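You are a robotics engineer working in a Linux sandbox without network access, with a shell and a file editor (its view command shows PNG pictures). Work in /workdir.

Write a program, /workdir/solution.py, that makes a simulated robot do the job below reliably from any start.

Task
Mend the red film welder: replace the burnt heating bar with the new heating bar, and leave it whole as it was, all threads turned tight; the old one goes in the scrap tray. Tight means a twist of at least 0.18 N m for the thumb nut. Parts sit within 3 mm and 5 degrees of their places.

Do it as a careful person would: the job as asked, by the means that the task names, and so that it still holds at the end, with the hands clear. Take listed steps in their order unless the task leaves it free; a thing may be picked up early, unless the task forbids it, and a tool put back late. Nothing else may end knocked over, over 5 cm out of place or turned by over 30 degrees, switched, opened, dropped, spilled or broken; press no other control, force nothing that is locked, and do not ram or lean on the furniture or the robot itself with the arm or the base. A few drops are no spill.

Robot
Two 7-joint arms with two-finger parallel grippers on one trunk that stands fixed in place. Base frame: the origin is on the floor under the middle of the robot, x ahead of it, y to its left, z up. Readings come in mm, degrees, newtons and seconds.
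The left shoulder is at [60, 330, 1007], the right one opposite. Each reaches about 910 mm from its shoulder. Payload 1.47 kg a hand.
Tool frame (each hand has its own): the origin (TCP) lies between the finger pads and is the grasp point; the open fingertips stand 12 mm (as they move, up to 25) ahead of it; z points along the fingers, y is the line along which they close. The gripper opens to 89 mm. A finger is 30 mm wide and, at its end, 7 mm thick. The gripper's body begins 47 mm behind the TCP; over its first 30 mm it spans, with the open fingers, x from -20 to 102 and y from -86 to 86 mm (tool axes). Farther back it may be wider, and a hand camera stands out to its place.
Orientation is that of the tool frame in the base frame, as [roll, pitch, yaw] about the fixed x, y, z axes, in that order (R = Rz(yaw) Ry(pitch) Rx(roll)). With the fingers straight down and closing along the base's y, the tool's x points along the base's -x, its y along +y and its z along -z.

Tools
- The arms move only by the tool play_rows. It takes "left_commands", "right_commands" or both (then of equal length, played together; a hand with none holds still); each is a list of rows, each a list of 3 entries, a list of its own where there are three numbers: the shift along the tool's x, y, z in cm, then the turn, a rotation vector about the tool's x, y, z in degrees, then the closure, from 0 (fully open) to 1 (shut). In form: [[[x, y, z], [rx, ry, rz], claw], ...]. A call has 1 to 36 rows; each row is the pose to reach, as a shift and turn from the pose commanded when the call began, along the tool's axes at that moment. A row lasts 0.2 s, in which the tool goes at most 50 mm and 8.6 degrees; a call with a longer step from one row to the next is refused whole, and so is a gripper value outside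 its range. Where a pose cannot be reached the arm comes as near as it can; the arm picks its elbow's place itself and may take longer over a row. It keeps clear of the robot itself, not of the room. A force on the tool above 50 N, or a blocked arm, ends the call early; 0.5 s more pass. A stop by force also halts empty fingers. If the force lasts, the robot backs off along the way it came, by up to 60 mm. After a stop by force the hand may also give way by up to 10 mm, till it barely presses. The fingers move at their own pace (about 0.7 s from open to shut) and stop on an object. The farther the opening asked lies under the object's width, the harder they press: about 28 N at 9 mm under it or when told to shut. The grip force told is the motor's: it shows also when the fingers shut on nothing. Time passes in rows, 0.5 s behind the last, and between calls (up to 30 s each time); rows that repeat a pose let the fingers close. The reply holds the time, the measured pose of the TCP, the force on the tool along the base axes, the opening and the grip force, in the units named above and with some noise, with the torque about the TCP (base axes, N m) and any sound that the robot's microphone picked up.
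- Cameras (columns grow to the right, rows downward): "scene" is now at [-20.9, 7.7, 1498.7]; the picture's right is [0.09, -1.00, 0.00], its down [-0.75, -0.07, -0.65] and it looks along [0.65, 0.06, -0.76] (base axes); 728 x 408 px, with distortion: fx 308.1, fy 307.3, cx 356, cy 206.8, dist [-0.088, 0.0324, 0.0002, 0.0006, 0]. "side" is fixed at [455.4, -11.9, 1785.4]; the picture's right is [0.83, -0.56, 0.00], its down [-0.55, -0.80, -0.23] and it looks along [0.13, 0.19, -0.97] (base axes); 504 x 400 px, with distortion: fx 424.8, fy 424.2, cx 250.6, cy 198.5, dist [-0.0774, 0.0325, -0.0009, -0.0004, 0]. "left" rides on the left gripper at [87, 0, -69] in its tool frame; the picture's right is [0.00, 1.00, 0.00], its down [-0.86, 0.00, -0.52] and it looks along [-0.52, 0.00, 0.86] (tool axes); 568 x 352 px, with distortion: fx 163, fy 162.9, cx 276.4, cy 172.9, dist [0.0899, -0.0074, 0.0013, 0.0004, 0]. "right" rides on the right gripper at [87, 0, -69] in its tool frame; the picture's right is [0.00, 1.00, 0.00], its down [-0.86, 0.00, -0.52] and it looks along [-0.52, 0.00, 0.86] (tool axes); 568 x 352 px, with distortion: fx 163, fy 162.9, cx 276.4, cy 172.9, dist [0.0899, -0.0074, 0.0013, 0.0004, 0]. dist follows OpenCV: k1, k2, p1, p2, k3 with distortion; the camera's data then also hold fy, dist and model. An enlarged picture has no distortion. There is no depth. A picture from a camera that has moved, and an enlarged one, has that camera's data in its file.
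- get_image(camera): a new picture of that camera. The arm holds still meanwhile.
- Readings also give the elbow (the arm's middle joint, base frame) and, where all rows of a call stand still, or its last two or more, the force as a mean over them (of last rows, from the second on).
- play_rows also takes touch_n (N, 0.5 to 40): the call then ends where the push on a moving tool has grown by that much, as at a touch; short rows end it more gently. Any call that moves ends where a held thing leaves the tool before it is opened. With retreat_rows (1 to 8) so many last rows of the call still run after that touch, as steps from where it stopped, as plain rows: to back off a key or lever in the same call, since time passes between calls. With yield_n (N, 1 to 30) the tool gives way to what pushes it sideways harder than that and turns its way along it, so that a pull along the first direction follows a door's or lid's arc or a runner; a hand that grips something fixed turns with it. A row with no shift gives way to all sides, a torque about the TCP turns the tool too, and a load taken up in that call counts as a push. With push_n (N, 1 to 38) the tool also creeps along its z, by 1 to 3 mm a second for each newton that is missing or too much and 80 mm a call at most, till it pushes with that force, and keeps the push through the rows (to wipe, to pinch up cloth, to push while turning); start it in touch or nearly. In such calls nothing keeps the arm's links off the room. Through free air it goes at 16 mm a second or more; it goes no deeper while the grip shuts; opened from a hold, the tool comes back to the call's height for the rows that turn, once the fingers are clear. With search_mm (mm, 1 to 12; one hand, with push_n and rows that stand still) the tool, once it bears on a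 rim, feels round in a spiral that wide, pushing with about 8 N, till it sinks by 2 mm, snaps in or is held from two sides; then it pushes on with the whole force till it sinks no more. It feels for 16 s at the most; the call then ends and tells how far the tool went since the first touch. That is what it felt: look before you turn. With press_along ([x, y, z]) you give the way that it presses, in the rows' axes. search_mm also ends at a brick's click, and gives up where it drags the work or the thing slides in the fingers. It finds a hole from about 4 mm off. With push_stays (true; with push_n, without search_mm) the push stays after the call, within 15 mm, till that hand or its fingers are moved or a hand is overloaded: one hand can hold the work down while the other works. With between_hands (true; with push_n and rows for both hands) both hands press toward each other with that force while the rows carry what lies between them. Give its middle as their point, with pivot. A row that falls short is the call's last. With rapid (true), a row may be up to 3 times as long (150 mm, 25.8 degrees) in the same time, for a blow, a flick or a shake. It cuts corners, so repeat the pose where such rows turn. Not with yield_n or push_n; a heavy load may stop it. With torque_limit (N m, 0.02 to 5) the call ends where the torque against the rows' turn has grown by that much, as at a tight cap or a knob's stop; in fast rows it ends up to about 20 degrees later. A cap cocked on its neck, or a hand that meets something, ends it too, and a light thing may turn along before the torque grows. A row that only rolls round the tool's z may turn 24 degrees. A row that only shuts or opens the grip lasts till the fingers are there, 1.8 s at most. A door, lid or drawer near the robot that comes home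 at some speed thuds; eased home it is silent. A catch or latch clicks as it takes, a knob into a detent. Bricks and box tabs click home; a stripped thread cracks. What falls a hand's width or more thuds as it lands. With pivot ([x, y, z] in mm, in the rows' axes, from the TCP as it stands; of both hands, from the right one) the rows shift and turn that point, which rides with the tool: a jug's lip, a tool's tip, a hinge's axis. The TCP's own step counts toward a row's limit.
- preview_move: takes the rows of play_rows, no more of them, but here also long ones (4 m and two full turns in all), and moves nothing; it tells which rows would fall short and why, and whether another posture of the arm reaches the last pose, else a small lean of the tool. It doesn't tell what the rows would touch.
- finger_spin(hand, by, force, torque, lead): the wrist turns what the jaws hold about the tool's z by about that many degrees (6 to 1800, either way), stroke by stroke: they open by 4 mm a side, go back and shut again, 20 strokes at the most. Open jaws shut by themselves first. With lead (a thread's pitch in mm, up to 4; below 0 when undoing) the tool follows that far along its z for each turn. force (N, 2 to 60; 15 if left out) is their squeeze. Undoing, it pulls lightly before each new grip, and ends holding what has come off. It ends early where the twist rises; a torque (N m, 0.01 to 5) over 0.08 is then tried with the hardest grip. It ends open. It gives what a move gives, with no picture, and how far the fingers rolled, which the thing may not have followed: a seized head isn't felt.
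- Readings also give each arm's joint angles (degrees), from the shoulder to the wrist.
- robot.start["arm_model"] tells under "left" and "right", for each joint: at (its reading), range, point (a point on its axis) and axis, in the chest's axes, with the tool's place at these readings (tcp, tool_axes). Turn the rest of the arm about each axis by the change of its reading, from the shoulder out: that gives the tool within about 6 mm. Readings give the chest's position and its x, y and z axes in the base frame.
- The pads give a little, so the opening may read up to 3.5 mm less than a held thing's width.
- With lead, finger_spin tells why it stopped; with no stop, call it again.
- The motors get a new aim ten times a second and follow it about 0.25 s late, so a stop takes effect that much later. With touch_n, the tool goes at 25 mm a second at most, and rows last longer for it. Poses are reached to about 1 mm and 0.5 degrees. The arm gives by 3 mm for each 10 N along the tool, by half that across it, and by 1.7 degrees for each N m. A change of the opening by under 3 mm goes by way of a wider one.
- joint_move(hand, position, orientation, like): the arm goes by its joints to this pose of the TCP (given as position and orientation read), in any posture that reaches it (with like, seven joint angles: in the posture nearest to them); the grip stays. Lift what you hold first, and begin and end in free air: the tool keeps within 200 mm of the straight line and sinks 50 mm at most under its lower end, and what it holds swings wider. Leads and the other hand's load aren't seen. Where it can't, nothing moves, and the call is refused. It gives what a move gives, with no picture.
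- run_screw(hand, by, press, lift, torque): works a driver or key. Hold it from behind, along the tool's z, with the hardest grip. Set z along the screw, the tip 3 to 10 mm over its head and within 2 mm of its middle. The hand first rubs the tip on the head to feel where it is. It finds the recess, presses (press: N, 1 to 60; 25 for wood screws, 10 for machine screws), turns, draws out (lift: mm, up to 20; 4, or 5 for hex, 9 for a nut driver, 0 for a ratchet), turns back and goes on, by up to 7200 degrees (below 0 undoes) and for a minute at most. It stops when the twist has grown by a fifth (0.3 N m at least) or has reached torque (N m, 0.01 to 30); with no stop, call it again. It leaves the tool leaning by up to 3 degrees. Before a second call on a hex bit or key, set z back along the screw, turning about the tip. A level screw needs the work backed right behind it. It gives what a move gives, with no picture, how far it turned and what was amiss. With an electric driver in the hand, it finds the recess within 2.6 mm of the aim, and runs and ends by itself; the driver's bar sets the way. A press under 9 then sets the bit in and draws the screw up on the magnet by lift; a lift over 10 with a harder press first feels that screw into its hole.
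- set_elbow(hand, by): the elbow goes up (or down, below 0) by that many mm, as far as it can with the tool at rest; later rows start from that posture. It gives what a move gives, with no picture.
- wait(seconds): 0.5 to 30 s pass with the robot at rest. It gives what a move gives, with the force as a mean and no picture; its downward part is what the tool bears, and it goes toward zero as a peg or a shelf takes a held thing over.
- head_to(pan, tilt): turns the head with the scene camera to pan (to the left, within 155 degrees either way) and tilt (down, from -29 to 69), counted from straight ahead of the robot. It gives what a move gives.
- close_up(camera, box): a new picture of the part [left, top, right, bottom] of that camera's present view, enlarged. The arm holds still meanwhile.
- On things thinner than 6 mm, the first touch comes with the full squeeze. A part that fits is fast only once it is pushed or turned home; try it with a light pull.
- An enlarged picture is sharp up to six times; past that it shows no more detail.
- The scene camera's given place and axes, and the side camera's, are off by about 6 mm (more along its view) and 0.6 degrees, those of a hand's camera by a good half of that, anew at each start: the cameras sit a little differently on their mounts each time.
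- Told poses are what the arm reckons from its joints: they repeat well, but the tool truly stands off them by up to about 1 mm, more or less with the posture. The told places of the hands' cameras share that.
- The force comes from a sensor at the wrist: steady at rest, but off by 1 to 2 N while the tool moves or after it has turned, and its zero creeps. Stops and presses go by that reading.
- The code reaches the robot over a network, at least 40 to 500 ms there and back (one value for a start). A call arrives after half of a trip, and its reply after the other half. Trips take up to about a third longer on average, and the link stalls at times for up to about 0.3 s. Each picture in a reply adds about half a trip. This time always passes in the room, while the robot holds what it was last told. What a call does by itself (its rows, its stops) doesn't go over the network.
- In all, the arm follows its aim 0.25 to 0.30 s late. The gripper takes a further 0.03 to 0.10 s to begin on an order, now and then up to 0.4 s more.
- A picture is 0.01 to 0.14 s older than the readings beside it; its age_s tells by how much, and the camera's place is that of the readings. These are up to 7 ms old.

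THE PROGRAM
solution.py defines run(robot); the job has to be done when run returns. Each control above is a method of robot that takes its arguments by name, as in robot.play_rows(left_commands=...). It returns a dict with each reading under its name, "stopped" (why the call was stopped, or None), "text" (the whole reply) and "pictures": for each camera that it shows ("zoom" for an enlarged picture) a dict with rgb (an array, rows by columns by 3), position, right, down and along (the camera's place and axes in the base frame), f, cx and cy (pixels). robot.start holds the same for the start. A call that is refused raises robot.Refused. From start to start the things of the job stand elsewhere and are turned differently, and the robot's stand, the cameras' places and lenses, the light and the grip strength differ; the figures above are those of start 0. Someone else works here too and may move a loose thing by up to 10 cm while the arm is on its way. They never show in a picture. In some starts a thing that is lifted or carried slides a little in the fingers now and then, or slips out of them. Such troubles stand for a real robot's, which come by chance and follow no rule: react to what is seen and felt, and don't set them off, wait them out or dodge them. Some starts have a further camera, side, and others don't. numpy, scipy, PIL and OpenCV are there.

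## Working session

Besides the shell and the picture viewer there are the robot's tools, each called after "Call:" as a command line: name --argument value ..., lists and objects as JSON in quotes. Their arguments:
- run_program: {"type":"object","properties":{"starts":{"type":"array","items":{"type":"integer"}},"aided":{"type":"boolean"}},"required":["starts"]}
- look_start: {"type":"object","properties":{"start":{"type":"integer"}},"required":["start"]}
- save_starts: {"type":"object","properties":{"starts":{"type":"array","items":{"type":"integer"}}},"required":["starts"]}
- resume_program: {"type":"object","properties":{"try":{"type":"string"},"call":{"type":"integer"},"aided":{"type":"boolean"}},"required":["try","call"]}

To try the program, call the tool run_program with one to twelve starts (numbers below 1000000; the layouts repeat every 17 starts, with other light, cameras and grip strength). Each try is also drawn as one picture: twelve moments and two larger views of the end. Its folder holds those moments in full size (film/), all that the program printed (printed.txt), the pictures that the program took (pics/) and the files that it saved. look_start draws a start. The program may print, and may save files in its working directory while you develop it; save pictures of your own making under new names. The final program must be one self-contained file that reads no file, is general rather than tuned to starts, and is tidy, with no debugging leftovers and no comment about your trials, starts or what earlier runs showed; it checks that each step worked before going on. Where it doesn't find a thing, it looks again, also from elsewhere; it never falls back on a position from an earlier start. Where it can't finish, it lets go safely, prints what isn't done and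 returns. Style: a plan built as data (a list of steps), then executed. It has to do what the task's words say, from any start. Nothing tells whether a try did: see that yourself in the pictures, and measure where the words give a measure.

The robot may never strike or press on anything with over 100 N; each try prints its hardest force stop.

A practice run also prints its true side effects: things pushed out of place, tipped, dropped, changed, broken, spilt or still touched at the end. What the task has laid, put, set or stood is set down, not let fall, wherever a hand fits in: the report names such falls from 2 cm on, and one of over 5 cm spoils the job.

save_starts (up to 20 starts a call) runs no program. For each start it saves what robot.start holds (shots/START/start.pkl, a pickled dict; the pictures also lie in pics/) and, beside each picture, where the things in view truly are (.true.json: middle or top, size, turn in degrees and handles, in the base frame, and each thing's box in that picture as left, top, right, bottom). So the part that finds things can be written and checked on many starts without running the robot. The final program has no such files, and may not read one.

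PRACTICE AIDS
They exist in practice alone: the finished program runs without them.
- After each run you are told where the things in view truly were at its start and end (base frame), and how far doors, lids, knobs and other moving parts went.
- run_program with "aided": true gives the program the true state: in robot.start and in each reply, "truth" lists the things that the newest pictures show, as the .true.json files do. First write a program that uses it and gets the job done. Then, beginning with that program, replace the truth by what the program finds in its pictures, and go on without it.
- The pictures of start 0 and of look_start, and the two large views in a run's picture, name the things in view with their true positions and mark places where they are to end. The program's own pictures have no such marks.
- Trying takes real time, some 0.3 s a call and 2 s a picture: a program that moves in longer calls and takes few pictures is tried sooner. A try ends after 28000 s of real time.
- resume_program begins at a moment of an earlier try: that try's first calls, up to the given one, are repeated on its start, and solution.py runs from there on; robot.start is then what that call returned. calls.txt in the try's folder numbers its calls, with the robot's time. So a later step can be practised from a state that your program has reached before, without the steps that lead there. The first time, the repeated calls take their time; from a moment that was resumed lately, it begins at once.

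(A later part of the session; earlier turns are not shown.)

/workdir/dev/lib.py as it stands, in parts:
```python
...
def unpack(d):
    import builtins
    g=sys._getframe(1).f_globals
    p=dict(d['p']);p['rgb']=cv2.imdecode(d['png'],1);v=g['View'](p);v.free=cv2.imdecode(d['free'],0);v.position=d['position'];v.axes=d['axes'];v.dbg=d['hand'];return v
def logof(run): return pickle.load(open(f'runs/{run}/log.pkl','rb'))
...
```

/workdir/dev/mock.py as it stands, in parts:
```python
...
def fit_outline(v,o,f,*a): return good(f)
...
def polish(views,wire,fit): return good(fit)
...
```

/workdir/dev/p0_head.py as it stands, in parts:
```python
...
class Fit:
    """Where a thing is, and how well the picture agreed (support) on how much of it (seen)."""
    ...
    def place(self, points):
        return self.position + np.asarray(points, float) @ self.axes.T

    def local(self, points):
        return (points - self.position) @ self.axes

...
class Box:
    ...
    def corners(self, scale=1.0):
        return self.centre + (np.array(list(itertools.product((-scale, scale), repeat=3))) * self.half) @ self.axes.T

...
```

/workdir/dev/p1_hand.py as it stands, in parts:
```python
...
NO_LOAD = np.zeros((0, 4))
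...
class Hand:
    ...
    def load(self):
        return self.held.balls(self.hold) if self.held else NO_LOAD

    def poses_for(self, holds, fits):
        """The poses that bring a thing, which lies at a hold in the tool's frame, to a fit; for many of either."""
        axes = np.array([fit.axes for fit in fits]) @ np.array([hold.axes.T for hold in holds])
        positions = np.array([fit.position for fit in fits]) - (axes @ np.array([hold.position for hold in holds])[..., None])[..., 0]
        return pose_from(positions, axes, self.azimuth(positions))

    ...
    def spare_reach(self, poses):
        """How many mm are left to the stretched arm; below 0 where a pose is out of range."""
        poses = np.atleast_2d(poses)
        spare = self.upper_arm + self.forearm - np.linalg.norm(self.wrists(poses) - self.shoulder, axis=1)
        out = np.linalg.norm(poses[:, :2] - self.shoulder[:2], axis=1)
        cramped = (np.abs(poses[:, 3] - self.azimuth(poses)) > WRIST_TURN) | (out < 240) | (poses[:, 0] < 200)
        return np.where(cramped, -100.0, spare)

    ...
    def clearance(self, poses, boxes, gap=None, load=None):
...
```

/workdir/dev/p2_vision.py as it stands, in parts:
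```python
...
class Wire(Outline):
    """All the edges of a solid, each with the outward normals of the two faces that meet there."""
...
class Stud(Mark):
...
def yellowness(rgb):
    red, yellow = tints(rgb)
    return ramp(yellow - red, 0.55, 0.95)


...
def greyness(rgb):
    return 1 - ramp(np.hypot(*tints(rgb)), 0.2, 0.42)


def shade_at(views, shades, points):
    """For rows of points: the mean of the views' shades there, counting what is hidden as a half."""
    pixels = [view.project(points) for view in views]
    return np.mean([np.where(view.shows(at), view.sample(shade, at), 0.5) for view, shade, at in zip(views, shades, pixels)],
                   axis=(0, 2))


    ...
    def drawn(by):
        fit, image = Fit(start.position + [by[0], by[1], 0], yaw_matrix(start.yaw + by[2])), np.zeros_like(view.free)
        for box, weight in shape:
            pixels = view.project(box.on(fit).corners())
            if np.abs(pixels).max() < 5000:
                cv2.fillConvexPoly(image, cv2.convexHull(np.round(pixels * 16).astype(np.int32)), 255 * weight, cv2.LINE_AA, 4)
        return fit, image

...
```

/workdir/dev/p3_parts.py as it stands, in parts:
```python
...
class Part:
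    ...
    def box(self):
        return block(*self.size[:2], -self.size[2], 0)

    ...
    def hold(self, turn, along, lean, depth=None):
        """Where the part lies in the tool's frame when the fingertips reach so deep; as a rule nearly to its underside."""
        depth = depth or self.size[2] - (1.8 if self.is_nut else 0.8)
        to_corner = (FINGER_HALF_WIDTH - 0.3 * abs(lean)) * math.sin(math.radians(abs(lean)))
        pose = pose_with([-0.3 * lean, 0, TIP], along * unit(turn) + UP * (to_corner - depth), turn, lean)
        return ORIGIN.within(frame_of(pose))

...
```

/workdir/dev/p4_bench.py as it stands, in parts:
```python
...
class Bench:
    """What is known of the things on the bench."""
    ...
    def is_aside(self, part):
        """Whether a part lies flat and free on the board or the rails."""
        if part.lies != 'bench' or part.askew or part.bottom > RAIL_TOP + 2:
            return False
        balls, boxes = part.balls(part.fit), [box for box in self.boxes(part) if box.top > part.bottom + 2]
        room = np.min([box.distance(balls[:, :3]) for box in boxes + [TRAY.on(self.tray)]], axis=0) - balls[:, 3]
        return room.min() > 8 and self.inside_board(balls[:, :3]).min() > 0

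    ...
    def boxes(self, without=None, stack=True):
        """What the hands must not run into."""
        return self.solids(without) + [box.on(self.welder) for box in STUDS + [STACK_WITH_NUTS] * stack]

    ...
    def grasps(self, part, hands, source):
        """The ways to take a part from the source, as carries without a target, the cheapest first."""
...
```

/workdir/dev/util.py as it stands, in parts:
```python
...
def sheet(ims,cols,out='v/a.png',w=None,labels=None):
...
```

```bash
cd /workdir; cat > dev/t_false.py <<'E'
from dev.lib import *
load('p0_head','p2_vision','p1_hand','p3_parts','p4_bench')
B=Bench();P={p.name:p for p in B.parts}
rows=[]
for run in sorted(glob.glob('runs/02[1-9]_*')+glob.glob('runs/01[7-9]_*')+glob.glob('runs/020_*')):
    try: L=logof(run[5:])
    except Exception: continue
    for i,e in enumerate(L):
        if e[0]!='search_pose' or e[3] is None or not isinstance(e[2][1],dict): continue
        S=e[2][1];part=P[S['part']]
        if part.is_nut: continue
        views=[unpack(d) for d in e[2][0]];fit=Fit(e[3][1],e[3][2]);t=S['truth']
        err=np.linalg.norm(fit.place(part.box.centre)-t['centre']) if t else 999
        w=part.wire;f=polish(views,w,fit)
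        def sup(sel):
            ww=Wire(w.points[sel],w.tangents[sel],w.weights[sel],w.faces[sel])
            s=[fit_outline([v],ww,f,0.05*w.levers,(0.8,)) for v in views]
            return np.average([x.support for x in s],weights=[x.seen+1e-6 for x in s]),max(x.seen for x in s)
        lon=np.abs(w.tangents[:,0])>0.999
        lon&=np.abs(w.points[:,1])>5
        a,b,c=sup(lon),sup(~lon&(w.points[:,0]>0)),sup(~lon&(w.points[:,0]<0))
        rows.append((run[5:],i,part.name,err,min(f.tilt,180-f.tilt),f.support,f.seen,a,b,c))
pickle.dump(rows,open('/tmp/false.pkl','wb'))
for r in sorted(rows,key=lambda r:(r[3]>8,r[5])):
    if r[3]>8 or r[5]<0.68: print('%-12s %3d %-5s err%4.0f t%3.0f s%.2f/%.2f long %.2f ends %.2f/%.2f %.2f/%.2f'%(r[0],r[1],r[2][:5],*r[3:7],r[7][0],*r[8],*r[9]))
print(len(rows))
E
export OMP_NUM_THREADS=1; time python3 -m dev.t_false; ./slips.sh runs/0{17,21}* 2>&1 | head -20; cat slips.sh
```

```text
028_start49  100 burnt err   7 t 63 s0.31/0.62 long 0.37 ends 0.57/0.50 0.73/0.50
021_start26   42 bar c err   2 t  0 s0.45/0.62 long 0.44 ends 0.45/0.50 0.49/0.50
021_start26   49 bar c err   2 t  1 s0.47/0.62 long 0.42 ends 0.53/0.50 0.51/0.50
021_start26   77 burnt err   4 t 11 s0.47/0.75 long 0.39 ends 0.24/0.50 0.73/0.50
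021_start26   50 bar c err   2 t  8 s0.49/0.74 long 0.59 ends 0.29/0.50 0.31/0.50
021_start26   45 bar c err   2 t  4 s0.50/0.62 long 0.56 ends 0.29/0.50 0.57/0.50
028_start49   93 burnt err   5 t 63 s0.53/0.62 long 0.35 ends 0.81/0.50 0.76/0.50
021_start29   95 burnt err   5 t  7 s0.54/0.62 long 0.56 ends 0.28/0.50 0.49/0.50
028_start47   61 bar c err   1 t  0 s0.56/0.62 long 0.50 ends 0.55/0.50 0.62/0.50
021_start26   81 burnt err   1 t 10 s0.56/0.75 long 0.60 ends 0.29/0.50 0.76/0.50
021_start26  105 burnt err   1 t 10 s0.57/0.75 long 0.58 ends 0.39/0.50 0.77/0.50
028_start43   59 burnt err   2 t  5 s0.61/0.75 long 0.55 ends 0.54/0.50 0.58/0.50
021_start26  166 burnt err   1 t  9 s0.62/0.75 long 0.68 ends 0.28/0.50 0.84/0.50
021_start26  137 burnt err   1 t 10 s0.63/0.75 long 0.67 ends 0.25/0.50 0.83/0.50
028_start36   27 bar c err   1 t  4 s0.63/0.62 long 0.69 ends 0.54/0.50 0.40/0.50
028_start43   60 burnt err   2 t  5 s0.63/0.75 long 0.55 ends 0.51/0.50 0.62/0.50
024_start3    33 new h err   1 t  3 s0.64/0.62 long 0.72 ends 0.46/0.50 0.44/0.50
021_start26  113 burnt err   1 t  9 s0.64/0.75 long 0.61 ends 0.43/0.50 0.83/0.50
028_start47   35 bar c err   1 t  0 s0.64/0.62 long 0.59 ends 0.57/0.50 0.48/0.50
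023_start3    33 new h err   1 t  3 s0.64/0.62 long 0.79 ends 0.46/0.50 0.33/0.50
021_start26  108 burnt err   1 t 10 s0.65/0.75 long 0.71 ends 0.36/0.50 0.72/0.50
021_start28   45 burnt err   1 t  1 s0.65/0.68 long 0.51 ends 0.67/0.50 0.80/0.35
028_start50   52 new h err   5 t  2 s0.65/0.62 long 0.56 ends 0.42/0.50 0.87/0.50
021_start26   74 burnt err   1 t 10 s0.66/0.75 long 0.59 ends 0.42/0.50 0.87/0.50
028_start36   35 bar c err   1 t  6 s0.66/0.62 long 0.79 ends 0.79/0.50 0.39/0.50
028_start37   58 new h err   1 t  2 s0.67/0.75 long 0.75 ends 0.65/0.50 0.62/0.50
028_start43   33 bar c err   1 t  3 s0.67/0.62 long 0.68 ends 0.63/0.50 0.53/0.50
021_start26  139 burnt err   2 t 10 s0.68/0.75 long 0.69 ends 0.39/0.50 0.89/0.50
021_start26   57 bar c err 131 t 76 s0.23/0.99 long 0.20 ends 0.20/0.50 0.30/0.50
021_start26   51 bar c err 167 t 82 s0.23/0.99 long 0.23 ends 0.16/0.50 0.27/0.50
021_start29  105 burnt err 282 t 90 s0.24/0.66 long 0.24 ends 0.54/0.50 0.22/0.65
021_start26  107 burnt err 199 t 68 s0.25/0.41 long 0.25 ends 0.00/0.00 0.27/0.50
021_start26   61 bar c err 296 t 70 s0.26/0.99 long 0.17 ends 0.38/0.50 0.44/0.50
021_start26  145 burnt err 137 t 82 s0.28/0.62 long 0.19 ends 0.45/0.50 0.43/0.50
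021_start26   88 burnt err 347 t 49 s0.28/0.66 long 0.30 ends 0.33/0.50 0.21/0.65
021_start22   33 burnt err  99 t 54 s0.28/0.61 long 0.32 ends 0.49/0.50 0.99/0.35
021_start26   82 burnt err 137 t 83 s0.28/0.62 long 0.19 ends 0.45/0.50 0.34/0.50
021_start26   43 bar c err 191 t 18 s0.29/0.66 long 0.29 ends 0.28/0.50 0.30/0.67
021_start26   44 bar c err 204 t 86 s0.29/0.99 long 0.22 ends 0.25/0.50 0.43/0.50
021_start26   67 bar c err 576 t 85 s0.29/0.99 long 0.21 ends 0.22/0.50 0.53/0.50
021_start26  138 burnt err 177 t 71 s0.30/0.78 long 0.26 ends 0.34/0.50 0.61/0.50
021_start22   30 burnt err  72 t 65 s0.30/0.62 long 0.30 ends 0.35/0.50 0.48/0.50
021_start26  151 burnt err 169 t  3 s0.30/0.66 long 0.27 ends 0.57/0.65 0.15/0.50
021_start26   75 burnt err 162 t 78 s0.31/0.62 long 0.23 ends 0.47/0.50 0.28/0.50
021_start28   41 burnt err  21 t 59 s0.31/0.55 long 0.45 ends 0.60/0.35 0.34/0.50
021_start26  149 burnt err 226 t 47 s0.31/0.86 long 0.25 ends 0.21/0.65 0.47/0.50
021_start26  144 burnt err  61 t 89 s0.31/0.98 long 0.21 ends 0.42/0.65 0.51/0.50
021_start29   91 burnt err  81 t 65 s0.31/0.99 long 0.30 ends 0.45/0.65 0.27/0.50
021_start26  156 burnt err 442 t 69 s0.32/0.62 long 0.19 ends 0.63/0.50 0.39/0.50
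021_start28   39 burnt err 187 t 90 s0.32/0.75 long 0.27 ends 0.16/0.50 0.00/0.00
021_start26  160 burnt err 295 t  4 s0.32/0.75 long 0.37 ends 0.18/0.50 0.32/0.50
021_start26  136 burnt err 183 t 59 s0.33/0.99 long 0.22 ends 0.39/0.50 0.41/0.50
021_start26  118 burnt err 165 t 79 s0.33/0.88 long 0.27 ends 0.32/0.50 0.51/0.65
021_start26   63 bar c err 254 t 80 s0.33/0.62 long 0.23 ends 0.43/0.40 0.49/0.50
021_start26   76 burnt err 191 t 69 s0.33/0.84 long 0.24 ends 0.46/0.50 0.39/0.50
021_start26  124 burnt err 305 t 83 s0.33/0.99 long 0.26 ends 0.49/0.50 0.37/0.50
021_start26   87 burnt err 169 t 70 s0.33/0.79 long 0.26 ends 0.43/0.50 0.36/0.36
021_start29   90 burnt err 108 t 90 s0.33/0.62 long 0.25 ends 0.38/0.50 0.48/0.50
021_start26   95 burnt err 318 t 78 s0.34/0.99 long 0.24 ends 0.35/0.50 0.32/0.50
021_start22   32 burnt err 244 t 48 s0.34/0.66 long 0.29 ends 0.43/0.50 0.35/0.65
021_start26  143 burnt err  44 t 80 s0.34/0.61 long 0.29 ends 0.34/0.47 0.55/0.50
021_start26   93 burnt err  82 t 56 s0.34/0.66 long 0.26 ends 0.30/0.50 0.40/0.65
021_start26   55 bar c err 219 t 89 s0.34/0.99 long 0.26 ends 0.32/0.50 0.54/0.50
021_start26   62 bar c err 273 t 79 s0.35/0.80 long 0.26 ends 0.39/0.49 0.60/0.50
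021_start26  106 burnt err 199 t 88 s0.35/0.66 long 0.29 ends 0.38/0.50 0.59/0.20
021_start26  150 burnt err 169 t 71 s0.36/0.86 long 0.22 ends 0.53/0.50 0.29/0.50
021_start26  120 burnt err 279 t 78 s0.36/0.99 long 0.40 ends 0.29/0.50 0.28/0.50
021_start28   38 burnt err 213 t 45 s0.36/0.74 long 0.32 ends 0.54/0.50 0.36/0.35
028_start40   74 burnt err 799 t 71 s0.36/0.99 long 0.47 ends 0.68/0.50 0.58/0.50
021_start26  130 burnt err 292 t  3 s0.36/0.75 long 0.33 ends 0.32/0.50 0.40/0.50
021_start26  119 burnt err 336 t 49 s0.36/0.66 long 0.27 ends 0.45/0.50 0.20/0.65
021_start26   99 burnt err 291 t  6 s0.37/0.75 long 0.30 ends 0.29/0.50 0.47/0.50
021_start22   31 burnt err 236 t 69 s0.37/0.99 long 0.32 ends 0.45/0.50 0.51/0.50
021_start26  114 burnt err  31 t 71 s0.37/0.66 long 0.27 ends 0.58/0.65 0.48/0.50
021_start26  112 burnt err  90 t 81 s0.38/0.87 long 0.28 ends 0.37/0.65 0.62/0.50
028_start50   51 new h err   9 t 84 s0.38/0.99 long 0.40 ends 0.43/0.50 0.29/0.50
021_start26   83 burnt err  51 t 71 s0.38/0.66 long 0.26 ends 0.51/0.65 0.41/0.50
028_start40  100 burnt err 801 t 85 s0.38/0.62 long 0.38 ends 0.46/0.50 0.28/0.50
021_start26  131 burnt err 270 t 57 s0.38/0.84 long 0.31 ends 0.27/0.50 0.40/0.50
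021_start26  162 burnt err 273 t 63 s0.38/0.64 long 0.34 ends 0.00/0.00 0.48/0.50
028_start40   34 burnt err 800 t 71 s0.39/0.99 long 0.49 ends 0.72/0.50 0.59/0.50
021_start26  101 burnt err 247 t 68 s0.39/0.99 long 0.32 ends 0.66/0.50 0.18/0.65
021_start26  132 burnt err 271 t 75 s0.39/0.99 long 0.33 ends 0.27/0.50 0.44/0.50
028_start49  123 burnt err 158 t 70 s0.39/0.99 long 0.50 ends 0.61/0.50 0.61/0.50
021_start26  100 burnt err 259 t 68 s0.40/0.59 long 0.33 ends 0.00/0.00 0.59/0.50
021_start26  126 burnt err 322 t 79 s0.40/0.99 long 0.22 ends 0.60/0.50 0.54/0.50
021_start26  155 burnt err 336 t 85 s0.40/0.99 long 0.30 ends 0.50/0.50 0.40/0.50
021_start26   89 burnt err 283 t 77 s0.40/0.99 long 0.34 ends 0.43/0.50 0.37/0.50
028_start44   75 burnt err61195 t 90 s0.40/0.62 long 0.53 ends 0.56/0.50 0.50/0.50
021_start29   96 burnt err 111 t 41 s0.40/0.66 long 0.38 ends 0.58/0.50 0.37/0.65
021_start26   94 burnt err 320 t 85 s0.40/0.99 long 0.23 ends 0.23/0.50 0.41/0.50
028_start49  128 burnt err 156 t 69 s0.41/0.62 long 0.37 ends 0.50/0.50 0.43/0.50
028_start40   72 burnt err 800 t 71 s0.41/0.99 long 0.47 ends 0.51/0.50 0.60/0.50
021_start28   40 burnt err  51 t 63 s0.42/0.85 long 0.37 ends 0.43/0.50 0.66/0.35
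028_start49   70 burnt err 162 t 70 s0.42/0.99 long 0.39 ends 0.64/0.50 0.58/0.50
028_start40   92 burnt err 803 t 86 s0.42/0.62 long 0.45 ends 0.58/0.50 0.49/0.50
021_start29  104 burnt err  39 t 77 s0.43/0.84 long 0.37 ends 0.70/0.50 0.51/0.50
021_start26  161 burnt err 269 t 64 s0.44/0.75 long 0.31 ends 0.27/0.35 0.67/0.50
028_start49   73 burnt err 161 t 73 s0.44/0.99 long 0.46 ends 0.41/0.50 0.44/0.50
028_start49   72 burnt err 161 t 73 s0.45/0.99 long 0.44 ends 0.47/0.50 0.43/0.50
028_start44   84 burnt err61200 t 89 s0.45/0.99 long 0.52 ends 0.64/0.50 0.51/0.50
028_start44   97 burnt err61200 t 89 s0.46/0.99 long 0.52 ends 0.61/0.50 0.47/0.50
021_start26   56 bar c err 220 t 60 s0.46/0.67 long 0.33 ends 0.79/0.12 0.67/0.50
028_start49   71 burnt err 160 t 73 s0.46/0.99 long 0.47 ends 0.49/0.50 0.48/0.50
028_start49   66 burnt err 132 t 61 s0.48/0.99 long 0.37 ends 0.65/0.50 0.40/0.65
028_start36   86 burnt err 132 t 79 s0.49/0.62 long 0.59 ends 0.51/0.50 0.18/0.50
021_start29   88 burnt err 228 t 49 s0.49/0.95 long 0.37 ends 0.73/0.50 0.64/0.51
028_start44   80 burnt err61200 t 88 s0.49/0.62 long 0.49 ends 0.59/0.50 0.48/0.50
021_start29   89 burnt err 176 t 68 s0.49/0.79 long 0.54 ends 0.43/0.50 0.55/0.50
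028_start36   99 burnt err 138 t 80 s0.50/0.62 long 0.60 ends 0.60/0.50 0.15/0.50
028_start40   78 burnt err 798 t 73 s0.50/0.99 long 0.43 ends 0.63/0.50 0.62/0.50
021_start29   97 burnt err 189 t 65 s0.51/0.99 long 0.51 ends 0.77/0.50 0.67/0.50
021_start26  125 burnt err 326 t 85 s0.51/0.99 long 0.55 ends 0.43/0.50 0.43/0.65
028_start40   73 burnt err 800 t 71 s0.51/0.99 long 0.35 ends 0.53/0.50 0.38/0.50
028_start40   83 burnt err 799 t 71 s0.51/0.99 long 0.44 ends 0.62/0.50 0.56/0.50
028_start49  126 burnt err 157 t 73 s0.51/0.99 long 0.42 ends 0.59/0.50 0.41/0.50
028_start40   50 burnt err 804 t 69 s0.51/0.99 long 0.30 ends 0.46/0.50 0.43/0.50
028_start40   82 burnt err 801 t 72 s0.52/0.62 long 0.41 ends 0.34/0.50 0.24/0.50
028_start44  100 burnt err61198 t 89 s0.52/0.99 long 0.52 ends 0.51/0.50 0.51/0.50
028_start40   77 burnt err 805 t 72 s0.52/0.99 long 0.48 ends 0.54/0.50 0.59/0.50
028_start49   74 burnt err 163 t 73 s0.52/0.99 long 0.45 ends 0.49/0.50 0.47/0.50
028_start40   79 burnt err 798 t 72 s0.52/0.99 long 0.46 ends 0.65/0.50 0.56/0.50
028_start44   96 burnt err61197 t 84 s0.52/0.99 long 0.48 ends 0.63/0.50 0.52/0.50
028_start44   88 burnt err61202 t 90 s0.52/0.62 long 0.55 ends 0.49/0.50 0.40/0.50
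028_start49  124 burnt err 153 t 72 s0.52/0.99 long 0.37 ends 0.50/0.50 0.33/0.50
028_start40   38 burnt err 801 t 71 s0.52/0.99 long 0.48 ends 0.56/0.50 0.60/0.50
021_start22   37 burnt err 136 t 70 s0.53/0.99 long 0.66 ends 0.13/0.50 0.38/0.50
021_start29  106 burnt err 192 t 68 s0.53/0.99 long 0.50 ends 0.54/0.50 0.53/0.50
028_start44   78 burnt err61200 t 85 s0.53/0.99 long 0.47 ends 0.61/0.50 0.67/0.50
028_start40   63 burnt err 800 t 71 s0.54/0.99 long 0.49 ends 0.61/0.50 0.59/0.50
028_start44   76 burnt err61198 t 88 s0.54/0.62 long 0.44 ends 0.58/0.50 0.39/0.50
028_start44   83 burnt err61201 t 90 s0.54/0.62 long 0.49 ends 0.50/0.50 0.42/0.50
028_start49   81 burnt err 150 t 65 s0.54/0.99 long 0.40 ends 0.53/0.50 0.50/0.50
028_start36   73 burnt err 167 t 69 s0.54/0.99 long 0.53 ends 0.55/0.50 0.62/0.50
028_start44   93 burnt err61201 t 88 s0.54/0.62 long 0.49 ends 0.50/0.50 0.44/0.50
028_start44   98 burnt err61202 t 85 s0.54/0.62 long 0.48 ends 0.29/0.50 0.20/0.50
028_start40   30 burnt err 841 t 65 s0.54/0.99 long 0.38 ends 0.39/0.50 0.38/0.50
028_start44   92 burnt err61201 t 90 s0.54/0.62 long 0.49 ends 0.48/0.50 0.46/0.50
028_start40   41 burnt err 800 t 71 s0.54/0.99 long 0.49 ends 0.69/0.50 0.60/0.50
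028_start40   35 burnt err 812 t 72 s0.54/0.99 long 0.54 ends 0.57/0.50 0.56/0.50
028_start40   80 burnt err 821 t 72 s0.54/0.99 long 0.37 ends 0.47/0.50 0.53/0.50
028_start40  101 burnt err 803 t 74 s0.54/0.99 long 0.43 ends 0.45/0.50 0.42/0.50
028_start44   90 burnt err61194 t 86 s0.54/0.62 long 0.50 ends 0.43/0.50 0.40/0.50
028_start49  127 burnt err 153 t 73 s0.54/0.99 long 0.44 ends 0.59/0.50 0.53/0.50
028_start40   39 burnt err 799 t 71 s0.54/0.99 long 0.50 ends 0.64/0.50 0.61/0.50
028_start36   93 burnt err 134 t 80 s0.55/0.62 long 0.59 ends 0.71/0.50 0.37/0.50
028_start44   94 burnt err61198 t 86 s0.55/0.99 long 0.52 ends 0.56/0.50 0.56/0.50
028_start44   77 burnt err61198 t 90 s0.55/0.62 long 0.53 ends 0.48/0.50 0.50/0.50
028_start40   32 burnt err 810 t 74 s0.55/0.99 long 0.39 ends 0.46/0.50 0.19/0.50
028_start44  102 burnt err61200 t 90 s0.55/0.62 long 0.56 ends 0.54/0.50 0.44/0.50
021_start22   38 burnt err 120 t 54 s0.55/0.62 long 0.53 ends 0.59/0.50 0.59/0.50
028_start40   71 burnt err 801 t 71 s0.55/0.99 long 0.53 ends 0.63/0.50 0.60/0.50
028_start36  104 burnt err 162 t 80 s0.55/0.62 long 0.51 ends 0.75/0.50 0.55/0.50
028_start44   73 burnt err61199 t 90 s0.56/0.62 long 0.64 ends 0.49/0.50 0.45/0.50
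028_start40   52 burnt err 802 t 71 s0.56/0.99 long 0.48 ends 0.69/0.50 0.62/0.50
028_start44   70 burnt err61203 t 72 s0.56/0.99 long 0.41 ends 0.68/0.50 0.64/0.50
028_start49  129 burnt err 158 t 69 s0.56/0.99 long 0.35 ends 0.55/0.50 0.43/0.50
028_start43   41 burnt err 149 t 90 s0.57/0.62 long 0.46 ends 0.58/0.50 0.51/0.50
028_start44   95 burnt err61201 t 84 s0.57/0.99 long 0.50 ends 0.64/0.50 0.60/0.50
028_start49  125 burnt err 162 t 70 s0.57/0.99 long 0.36 ends 0.50/0.50 0.43/0.50
021_start29  103 burnt err 191 t 67 s0.57/0.78 long 0.57 ends 0.68/0.50 0.61/0.50
028_start40   54 burnt err 821 t 74 s0.57/0.99 long 0.37 ends 0.62/0.50 0.47/0.50
021_start22   43 burnt err 169 t 22 s0.58/0.75 long 0.93 ends 0.08/0.50 0.06/0.50
028_start40   51 burnt err 801 t 71 s0.58/0.99 long 0.39 ends 0.62/0.50 0.66/0.50
028_start44  101 burnt err61201 t 88 s0.58/0.62 long 0.38 ends 0.66/0.50 0.17/0.50
028_start44   79 burnt err61197 t 88 s0.58/0.62 long 0.54 ends 0.62/0.50 0.38/0.50
028_start44   81 burnt err61200 t 90 s0.58/0.62 long 0.43 ends 0.44/0.50 0.32/0.50
028_start36   80 burnt err 134 t 80 s0.59/0.62 long 0.67 ends 0.76/0.50 0.36/0.50
028_start44   72 burnt err61201 t 88 s0.59/0.62 long 0.50 ends 0.58/0.50 0.59/0.50
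028_start44   85 burnt err61199 t 89 s0.59/0.62 long 0.48 ends 0.44/0.50 0.27/0.50
028_start40   42 burnt err 824 t 72 s0.60/0.98 long 0.40 ends 0.64/0.50 0.33/0.50
028_start44   82 burnt err61199 t 88 s0.60/0.62 long 0.41 ends 0.49/0.50 0.37/0.50
028_start40   62 burnt err 799 t 72 s0.60/0.99 long 0.40 ends 0.48/0.50 0.36/0.50
021_start22   39 burnt err  91 t 65 s0.60/0.62 long 0.56 ends 0.63/0.50 0.68/0.50
028_start44   87 burnt err61198 t 88 s0.60/0.62 long 0.39 ends 0.44/0.50 0.42/0.50
028_start40   31 burnt err 810 t 72 s0.60/0.99 long 0.35 ends 0.42/0.50 0.26/0.50
028_start40   33 burnt err 805 t 74 s0.61/0.99 long 0.43 ends 0.51/0.50 0.50/0.50
028_start44   86 burnt err61198 t 88 s0.61/0.62 long 0.54 ends 0.73/0.50 0.40/0.50
028_start40   53 burnt err 800 t 73 s0.61/0.99 long 0.41 ends 0.71/0.50 0.64/0.50
028_start49  130 burnt err 174 t 73 s0.61/0.99 long 0.47 ends 0.53/0.50 0.35/0.50
028_start44   99 burnt err61200 t 89 s0.61/0.62 long 0.48 ends 0.44/0.50 0.42/0.50
028_start49  107 burnt err 144 t 63 s0.61/0.99 long 0.33 ends 0.40/0.50 0.33/0.50
028_start40   40 burnt err 799 t 74 s0.61/0.99 long 0.41 ends 0.52/0.50 0.52/0.50
028_start49  121 burnt err 127 t 61 s0.62/0.99 long 0.35 ends 0.39/0.50 0.29/0.50
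028_start40   81 burnt err 801 t 73 s0.62/0.99 long 0.49 ends 0.74/0.50 0.66/0.50
028_start44   74 burnt err61199 t 90 s0.62/0.62 long 0.50 ends 0.65/0.50 0.61/0.50
028_start44   89 burnt err61195 t 88 s0.62/0.62 long 0.53 ends 0.74/0.50 0.43/0.50
028_start49   69 burnt err 149 t 73 s0.63/0.99 long 0.43 ends 0.69/0.50 0.43/0.50
028_start49   68 burnt err 159 t 72 s0.63/0.99 long 0.46 ends 0.52/0.50 0.52/0.50
028_start40   37 burnt err 808 t 74 s0.63/0.99 long 0.43 ends 0.64/0.50 0.60/0.50
028_start44   71 burnt err61197 t 88 s0.63/0.62 long 0.49 ends 0.57/0.50 0.66/0.50
028_start49   67 burnt err 150 t 69 s0.64/0.99 long 0.46 ends 0.34/0.65 0.72/0.50
028_start40   75 burnt err 800 t 72 s0.64/0.99 long 0.34 ends 0.45/0.50 0.39/0.50
028_start40   84 burnt err 799 t 74 s0.64/0.99 long 0.46 ends 0.53/0.50 0.59/0.50
028_start49  122 burnt err 147 t 69 s0.64/0.99 long 0.48 ends 0.69/0.50 0.39/0.50
028_start49  108 burnt err 170 t 71 s0.65/0.99 long 0.45 ends 0.69/0.50 0.54/0.50
028_start40   36 burnt err 818 t 72 s0.65/0.99 long 0.42 ends 0.73/0.50 0.13/0.50
021_start29  110 burnt err 183 t 66 s0.65/0.62 long 0.63 ends 0.63/0.50 0.69/0.50
021_start26   68 bar c err 517 t 86 s0.66/0.99 long 0.58 ends 0.79/0.50 0.73/0.50
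028_start49  155 burnt err 472 t  0 s0.67/0.78 long 0.82 ends 0.17/0.65 0.68/0.50
028_start40   76 burnt err 821 t 72 s0.67/0.99 long 0.45 ends 0.66/0.50 0.74/0.50
028_start44   91 burnt err61199 t 88 s0.69/0.62 long 0.52 ends 0.60/0.50 0.48/0.50
265
Traceback (most recent call last):
  File "<stdin>", line 2, in <module>
FileNotFoundError: [Errno 2] No such file or directory: 'runs/runs/017_start10/trace.txt'
Traceback (most recent call last):
  File "<stdin>", line 2, in <module>
FileNotFoundError: [Errno 2] No such file or directory: 'runs/runs/017_start11/trace.txt'
Traceback (most recent call last):
  File "<stdin>", line 2, in <module>
FileNotFoundError: [Errno 2] No such file or directory: 'runs/runs/017_start12/trace.txt'
Traceback (most recent call last):
  File "<stdin>", line 2, in <module>
FileNotFoundError: [Errno 2] No such file or directory: 'runs/runs/017_start14/trace.txt'
Traceback (most recent call last):
  File "<stdin>", line 2, in <module>
FileNotFoundError: [Errno 2] No such file or directory: 'runs/runs/017_start15/trace.txt'
Traceback (most recent call last):
  File "<stdin>", line 2, in <module>
FileNotFoundError: [Errno 2] No such file or directory: 'runs/runs/017_start16/trace.txt'
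Traceback (most recent call last):
  File "<stdin>", line 2, in <module>
#!/bin/sh
cd /workdir; for r in "$@"; do python3 - $r <<'X'
import sys,re
L=open(f'runs/{sys.argv[1]}/trace.txt').read().split('\n')
for i,l in enumerate(L):
    if 'left the tool' in l:
        j=max(k for k in range(i) if '> lift' in L[k]); name=re.search(r'lift \[\w+, ([^,]*)',L[j])[1]
        p0=[re.search(r'(\[[^\]]*\]) \[',x)[1] for x in L[j-4:j] if re.search(r' c\d+ ',x)][-1:]
        key='nut' if 'nut' in name else name
        tr=[x.split('truth')[1] for x in L[i+1:i+12] if 'truth' in x and key in x][:2]
        print(sys.argv[1],name,'lift at',L[j].split()[0],p0,'| stop',l.split()[0],re.search(r'n\d+',l)[0],re.search(r'(\[[^\]]*\]) \[',l)[1],re.search(r'row \d+',l)[0],'|',tr)
X
done
real	1m1.666s
user	0m49.061s
sys	0m11.838s
```

```bash
cd /workdir; cat > dev/t_false2.py <<'E'
from dev.lib import *
load('p0_head','p2_vision','p1_hand','p3_parts','p4_bench')
B=Bench();P={p.name:p for p in B.parts}
rows=pickle.load(open('/tmp/false.pkl','rb'));out=[];cache={};ims=[]
for r in rows:
    if r[5]<0.44 and r[3]>8: continue
    if r[0] not in cache: cache={r[0]:logof(r[0])}
    e=cache[r[0]][r[1]];part=P[r[2]];views=[unpack(d) for d in e[2][0]];fit=Fit(e[3][1],e[3][2])
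    pts=fit.place([[(x,0,-4) for x in np.linspace(-103,103,30)]])
    g=shade_at(views,[greyness(v.rgb).astype(np.float32) for v in views],pts)[0]
    y=shade_at(views,[yellowness(v.rgb).astype(np.float32) for v in views],pts)[0]
    out.append((r[0],r[1],r[2][:5],r[3],r[4],r[5],g,y))
    if (r[3]<8 and r[4]>25) or (r[3]>8 and len(out)%9==0) or (r[3]<8 and 'burnt' in r[2] and len(out)%5==0):
        im=drawn(views[1],part.wire,[fit],mask=False).copy();cv2.putText(im,'%s %s e%.0f t%.0f s%.2f g%.2f'%(r[0][-7:],r[2][:5],*r[3:6],g),(5,25),0,0.8,(255,255,255),2);ims.append(im)
for name in ('burnt','new h','bar c'):
  for true in (1,0):
    for tl in (0,1):
        o=[x for x in out if x[2]==name and (x[3]<8)==true and (x[4]>25)==tl]
        if o: print(name,'true' if true else 'false','tilted' if tl else 'flat',len(o),'sup',np.percentile([x[5] for x in o],[0,20,50,80,100]).round(2),'grey',np.percentile([x[6] for x in o],[0,20,50,80,100]).round(2))
print(len(ims));sheet(ims[:20],4,w=420)
E
python3 -m dev.t_false2; ./slips.sh $(cd runs; ls -d 017* 021* 015* 016* 2>/dev/null) 2>&1 | sed 's/  */ /g' | cut -c1-190 | head -20
```

```text
burnt true flat 32 sup [0.47 0.63 0.72 0.76 0.81] grey [0.73 0.89 0.92 0.96 0.97]
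burnt true tilted 2 sup [0.31 0.35 0.42 0.49 0.53] grey [0.69 0.7  0.72 0.74 0.76]
burnt false flat 2 sup [0.58 0.59 0.62 0.65 0.67] grey [0.   0.18 0.44 0.7  0.88]
burnt false tilted 99 sup [0.45 0.52 0.55 0.61 0.69] grey [0.   0.7  0.91 0.95 0.96]
new h true flat 29 sup [0.64 0.7  0.87 0.94 0.99] grey [0.81 0.86 0.87 0.98 0.99]
new h true tilted 2 sup [0.75 0.76 0.77 0.78 0.78] grey [1. 1. 1. 1. 1.]
bar c true flat 26 sup [0.45 0.63 0.69 0.79 0.94] grey [0.18 0.21 0.23 0.25 0.96]
bar c false tilted 2 sup [0.46 0.5  0.56 0.62 0.66] grey [0.43 0.52 0.66 0.79 0.88]
21
016_start13 bar cover lift at 315.6 ['[734.8, 186.7, 817.9]'] | stop 321.9 n8 [612.1, 160.8, 815.4] row 8 | [' bar cover [645.0, 171.0, 744.0] -93.0 0']
016_start6 bar cover lift at 280.7 ['[713.2, 205.3, 820.3]'] | stop 287.4 n17 [604.1, -88.1, 864.9] row 13 | [' bar cover [610.0, 7.0, 750.0] -91.0 29']
017_start10 burnt heating bar lift at 488.5 ['[725.9, 120.2, 810.8]'] | stop 491.1 n8 [725.7, 119.3, 843.0] row 8 | []
017_start11 bar cover lift at 393.9 ['[733.8, 122.1, 819.6]'] | stop 416.3 n24 [670.1, 481.6, 867.1] row 19 | [' bar cover [669.0, 483.0, 744.0] -74.0 0']
017_start16 thumb nut at the hinge lift at 359.2 ['[718.1, 221.8, 835.7]'] | stop 362.6 n1 [717.8, 221.5, 876.5] row 1 | [' thumb nut [721.0, 206.0, 814.0] 17.0 90']
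017_start4 bar cover lift at 297.4 ['[708.4, -153.1, 818.1]'] | stop 303.6 n11 [684.9, -290.7, 865.0] row 7 | [' bar cover [689.0, -186.0, 788.0] -74.0 0']
017_start7 bar cover lift at 567.4 ['[579.4, -225.5, 778.9]'] | stop 572.7 n14 [602.9, -124.6, 871.6] row 7 | [' bar cover [558.0, -228.0, 750.0] -119.0 4']
017_start8 outer thumb nut lift at 138.8 ['[711.0, 56.4, 834.8]'] | stop 141.3 n8 [711.2, 56.5, 865.3] row 8 | [' thumb nut [711.0, 57.0, 813.0] 146.0 0']
017_start8 thumb nut at the hinge lift at 297.4 ['[726.1, 246.1, 833.7]'] | stop 304.1 n18 [585.7, 295.2, 868.8] row 9 | [' thumb nut [623.0, 213.0, 747.0] 39.0 0']
```

View /workdir/v/a.png

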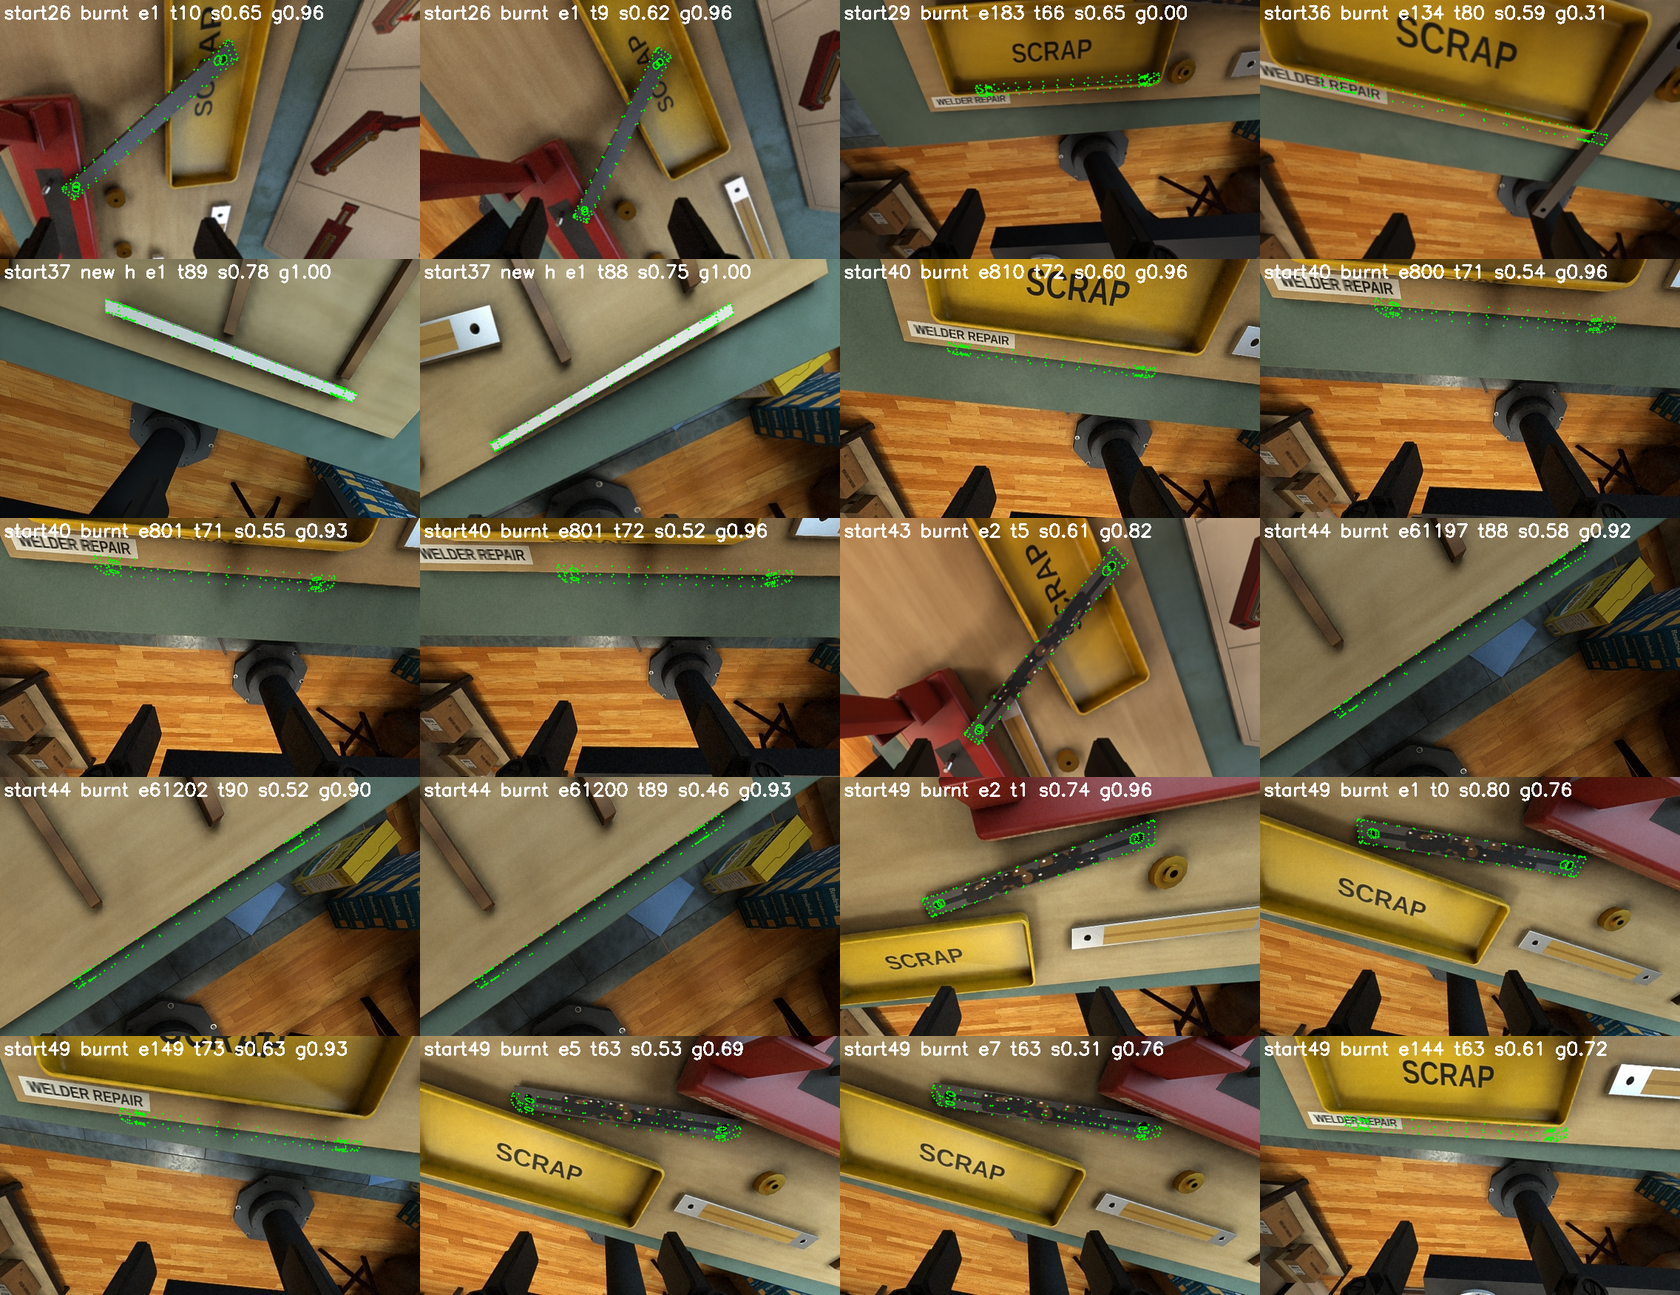

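```bash
cd /workdir; cat >> dev/lib.py <<'E'
def job_at(run,step):
    """needs load(... 'p5_job')"""
    g=sys._getframe(1).f_globals
    S=pickle.load(open(f'runs/{run}/states.pkl','rb'))[step]
    Fit,Job,Hand=g['Fit'],g['Job'],g['Hand']
    job=Job.__new__(Job);job.bench=g['Bench']();job.hands=[Hand.__new__(Hand) for _ in range(2)]
    names={p.name:p for p in job.bench.parts};names.update(left=job.hands[0],right=job.hands[1])
    def dec(x):
        if isinstance(x,list): return [dec(y) for y in x]
        if isinstance(x,tuple) and x and isinstance(x[0],str): return Fit(x[1],x[2]) if x[0]=='F' else names[x[1]] if x[0]=='N' else {dec(k):dec(v) for k,v in x[1]}
        return x
    for o,s in zip([job,job.bench]+job.hands+job.bench.parts,S['objects']): vars(o).update(dec(s))
    for h in job.hands: h.lens['rgb']=np.zeros((352,568,3),np.uint8)
    return job
def topmap(b,marks=()):
    im=np.full((520,1100,3),255,np.uint8);c=b.board
    px=lambda p:(c.local(p)[...,:2]*[1,-1]+[550,260]).astype(np.int32)
    for box in b.boxes()[1:]: cv2.polylines(im,[cv2.convexHull(px(box.corners()))],True,(0,0,0) if box.top<850 else (255,0,0),1)
    for m in marks: cv2.arrowedLine(im,tuple(map(int,px(m[0]))),tuple(map(int,px(m[1]))),(0,0,255),2)
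    return im
E
./py <<'E'
from dev.lib import *
load('p0_head','p2_vision','p1_hand','p3_parts','p4_bench','p5_job')
ims=[]
j=job_at('028_start43',7);b=j.bench
print([(g.cost,g.hand.name) for g in b.grasps(b.cover,j.hands,b.cover.fit)][:3], b.is_aside(b.cover), b.cover.askew)
ims.append(topmap(b,[(h.shoulder+(b.cover.fit.position-h.shoulder)*0.7,b.cover.fit.position) for h in j.hands]))
for h in j.hands:
    P=h.poses_for([b.cover.hold(0,0,0),b.cover.hold(180,0,0)],[b.cover.fit]);print(h.name,P.round(),h.spare_reach(P),[round(x) for x in h.clearance(P,b.boxes(b.cover)[2:],38,NO_LOAD)])
sheet(ims,1)
E
```

```text
Traceback (most recent call last):
  File "<stdin>", line 4, in <module>
  File "/workdir/dev/lib.py", line 40, in job_at
    for o,s in zip([job,job.bench]+job.hands+job.bench.parts,S['objects']): vars(o).update(dec(s))
                                                                                           ~~~^^^
  File "/workdir/dev/lib.py", line 38, in dec
    if isinstance(x,tuple) and x and isinstance(x[0],str): return Fit(x[1],x[2]) if x[0]=='F' else names[x[1]] if x[0]=='N' else {dec(k):dec(v) for k,v in x[1]}
                                                                                                                                         ~~~^^^
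  File "/workdir/dev/lib.py", line 38, in dec
    if isinstance(x,tuple) and x and isinstance(x[0],str): return Fit(x[1],x[2]) if x[0]=='F' else names[x[1]] if x[0]=='N' else {dec(k):dec(v) for k,v in x[1]}
                                                                                                                                                           ~^^^
TypeError: 'int' object is not iterable
```

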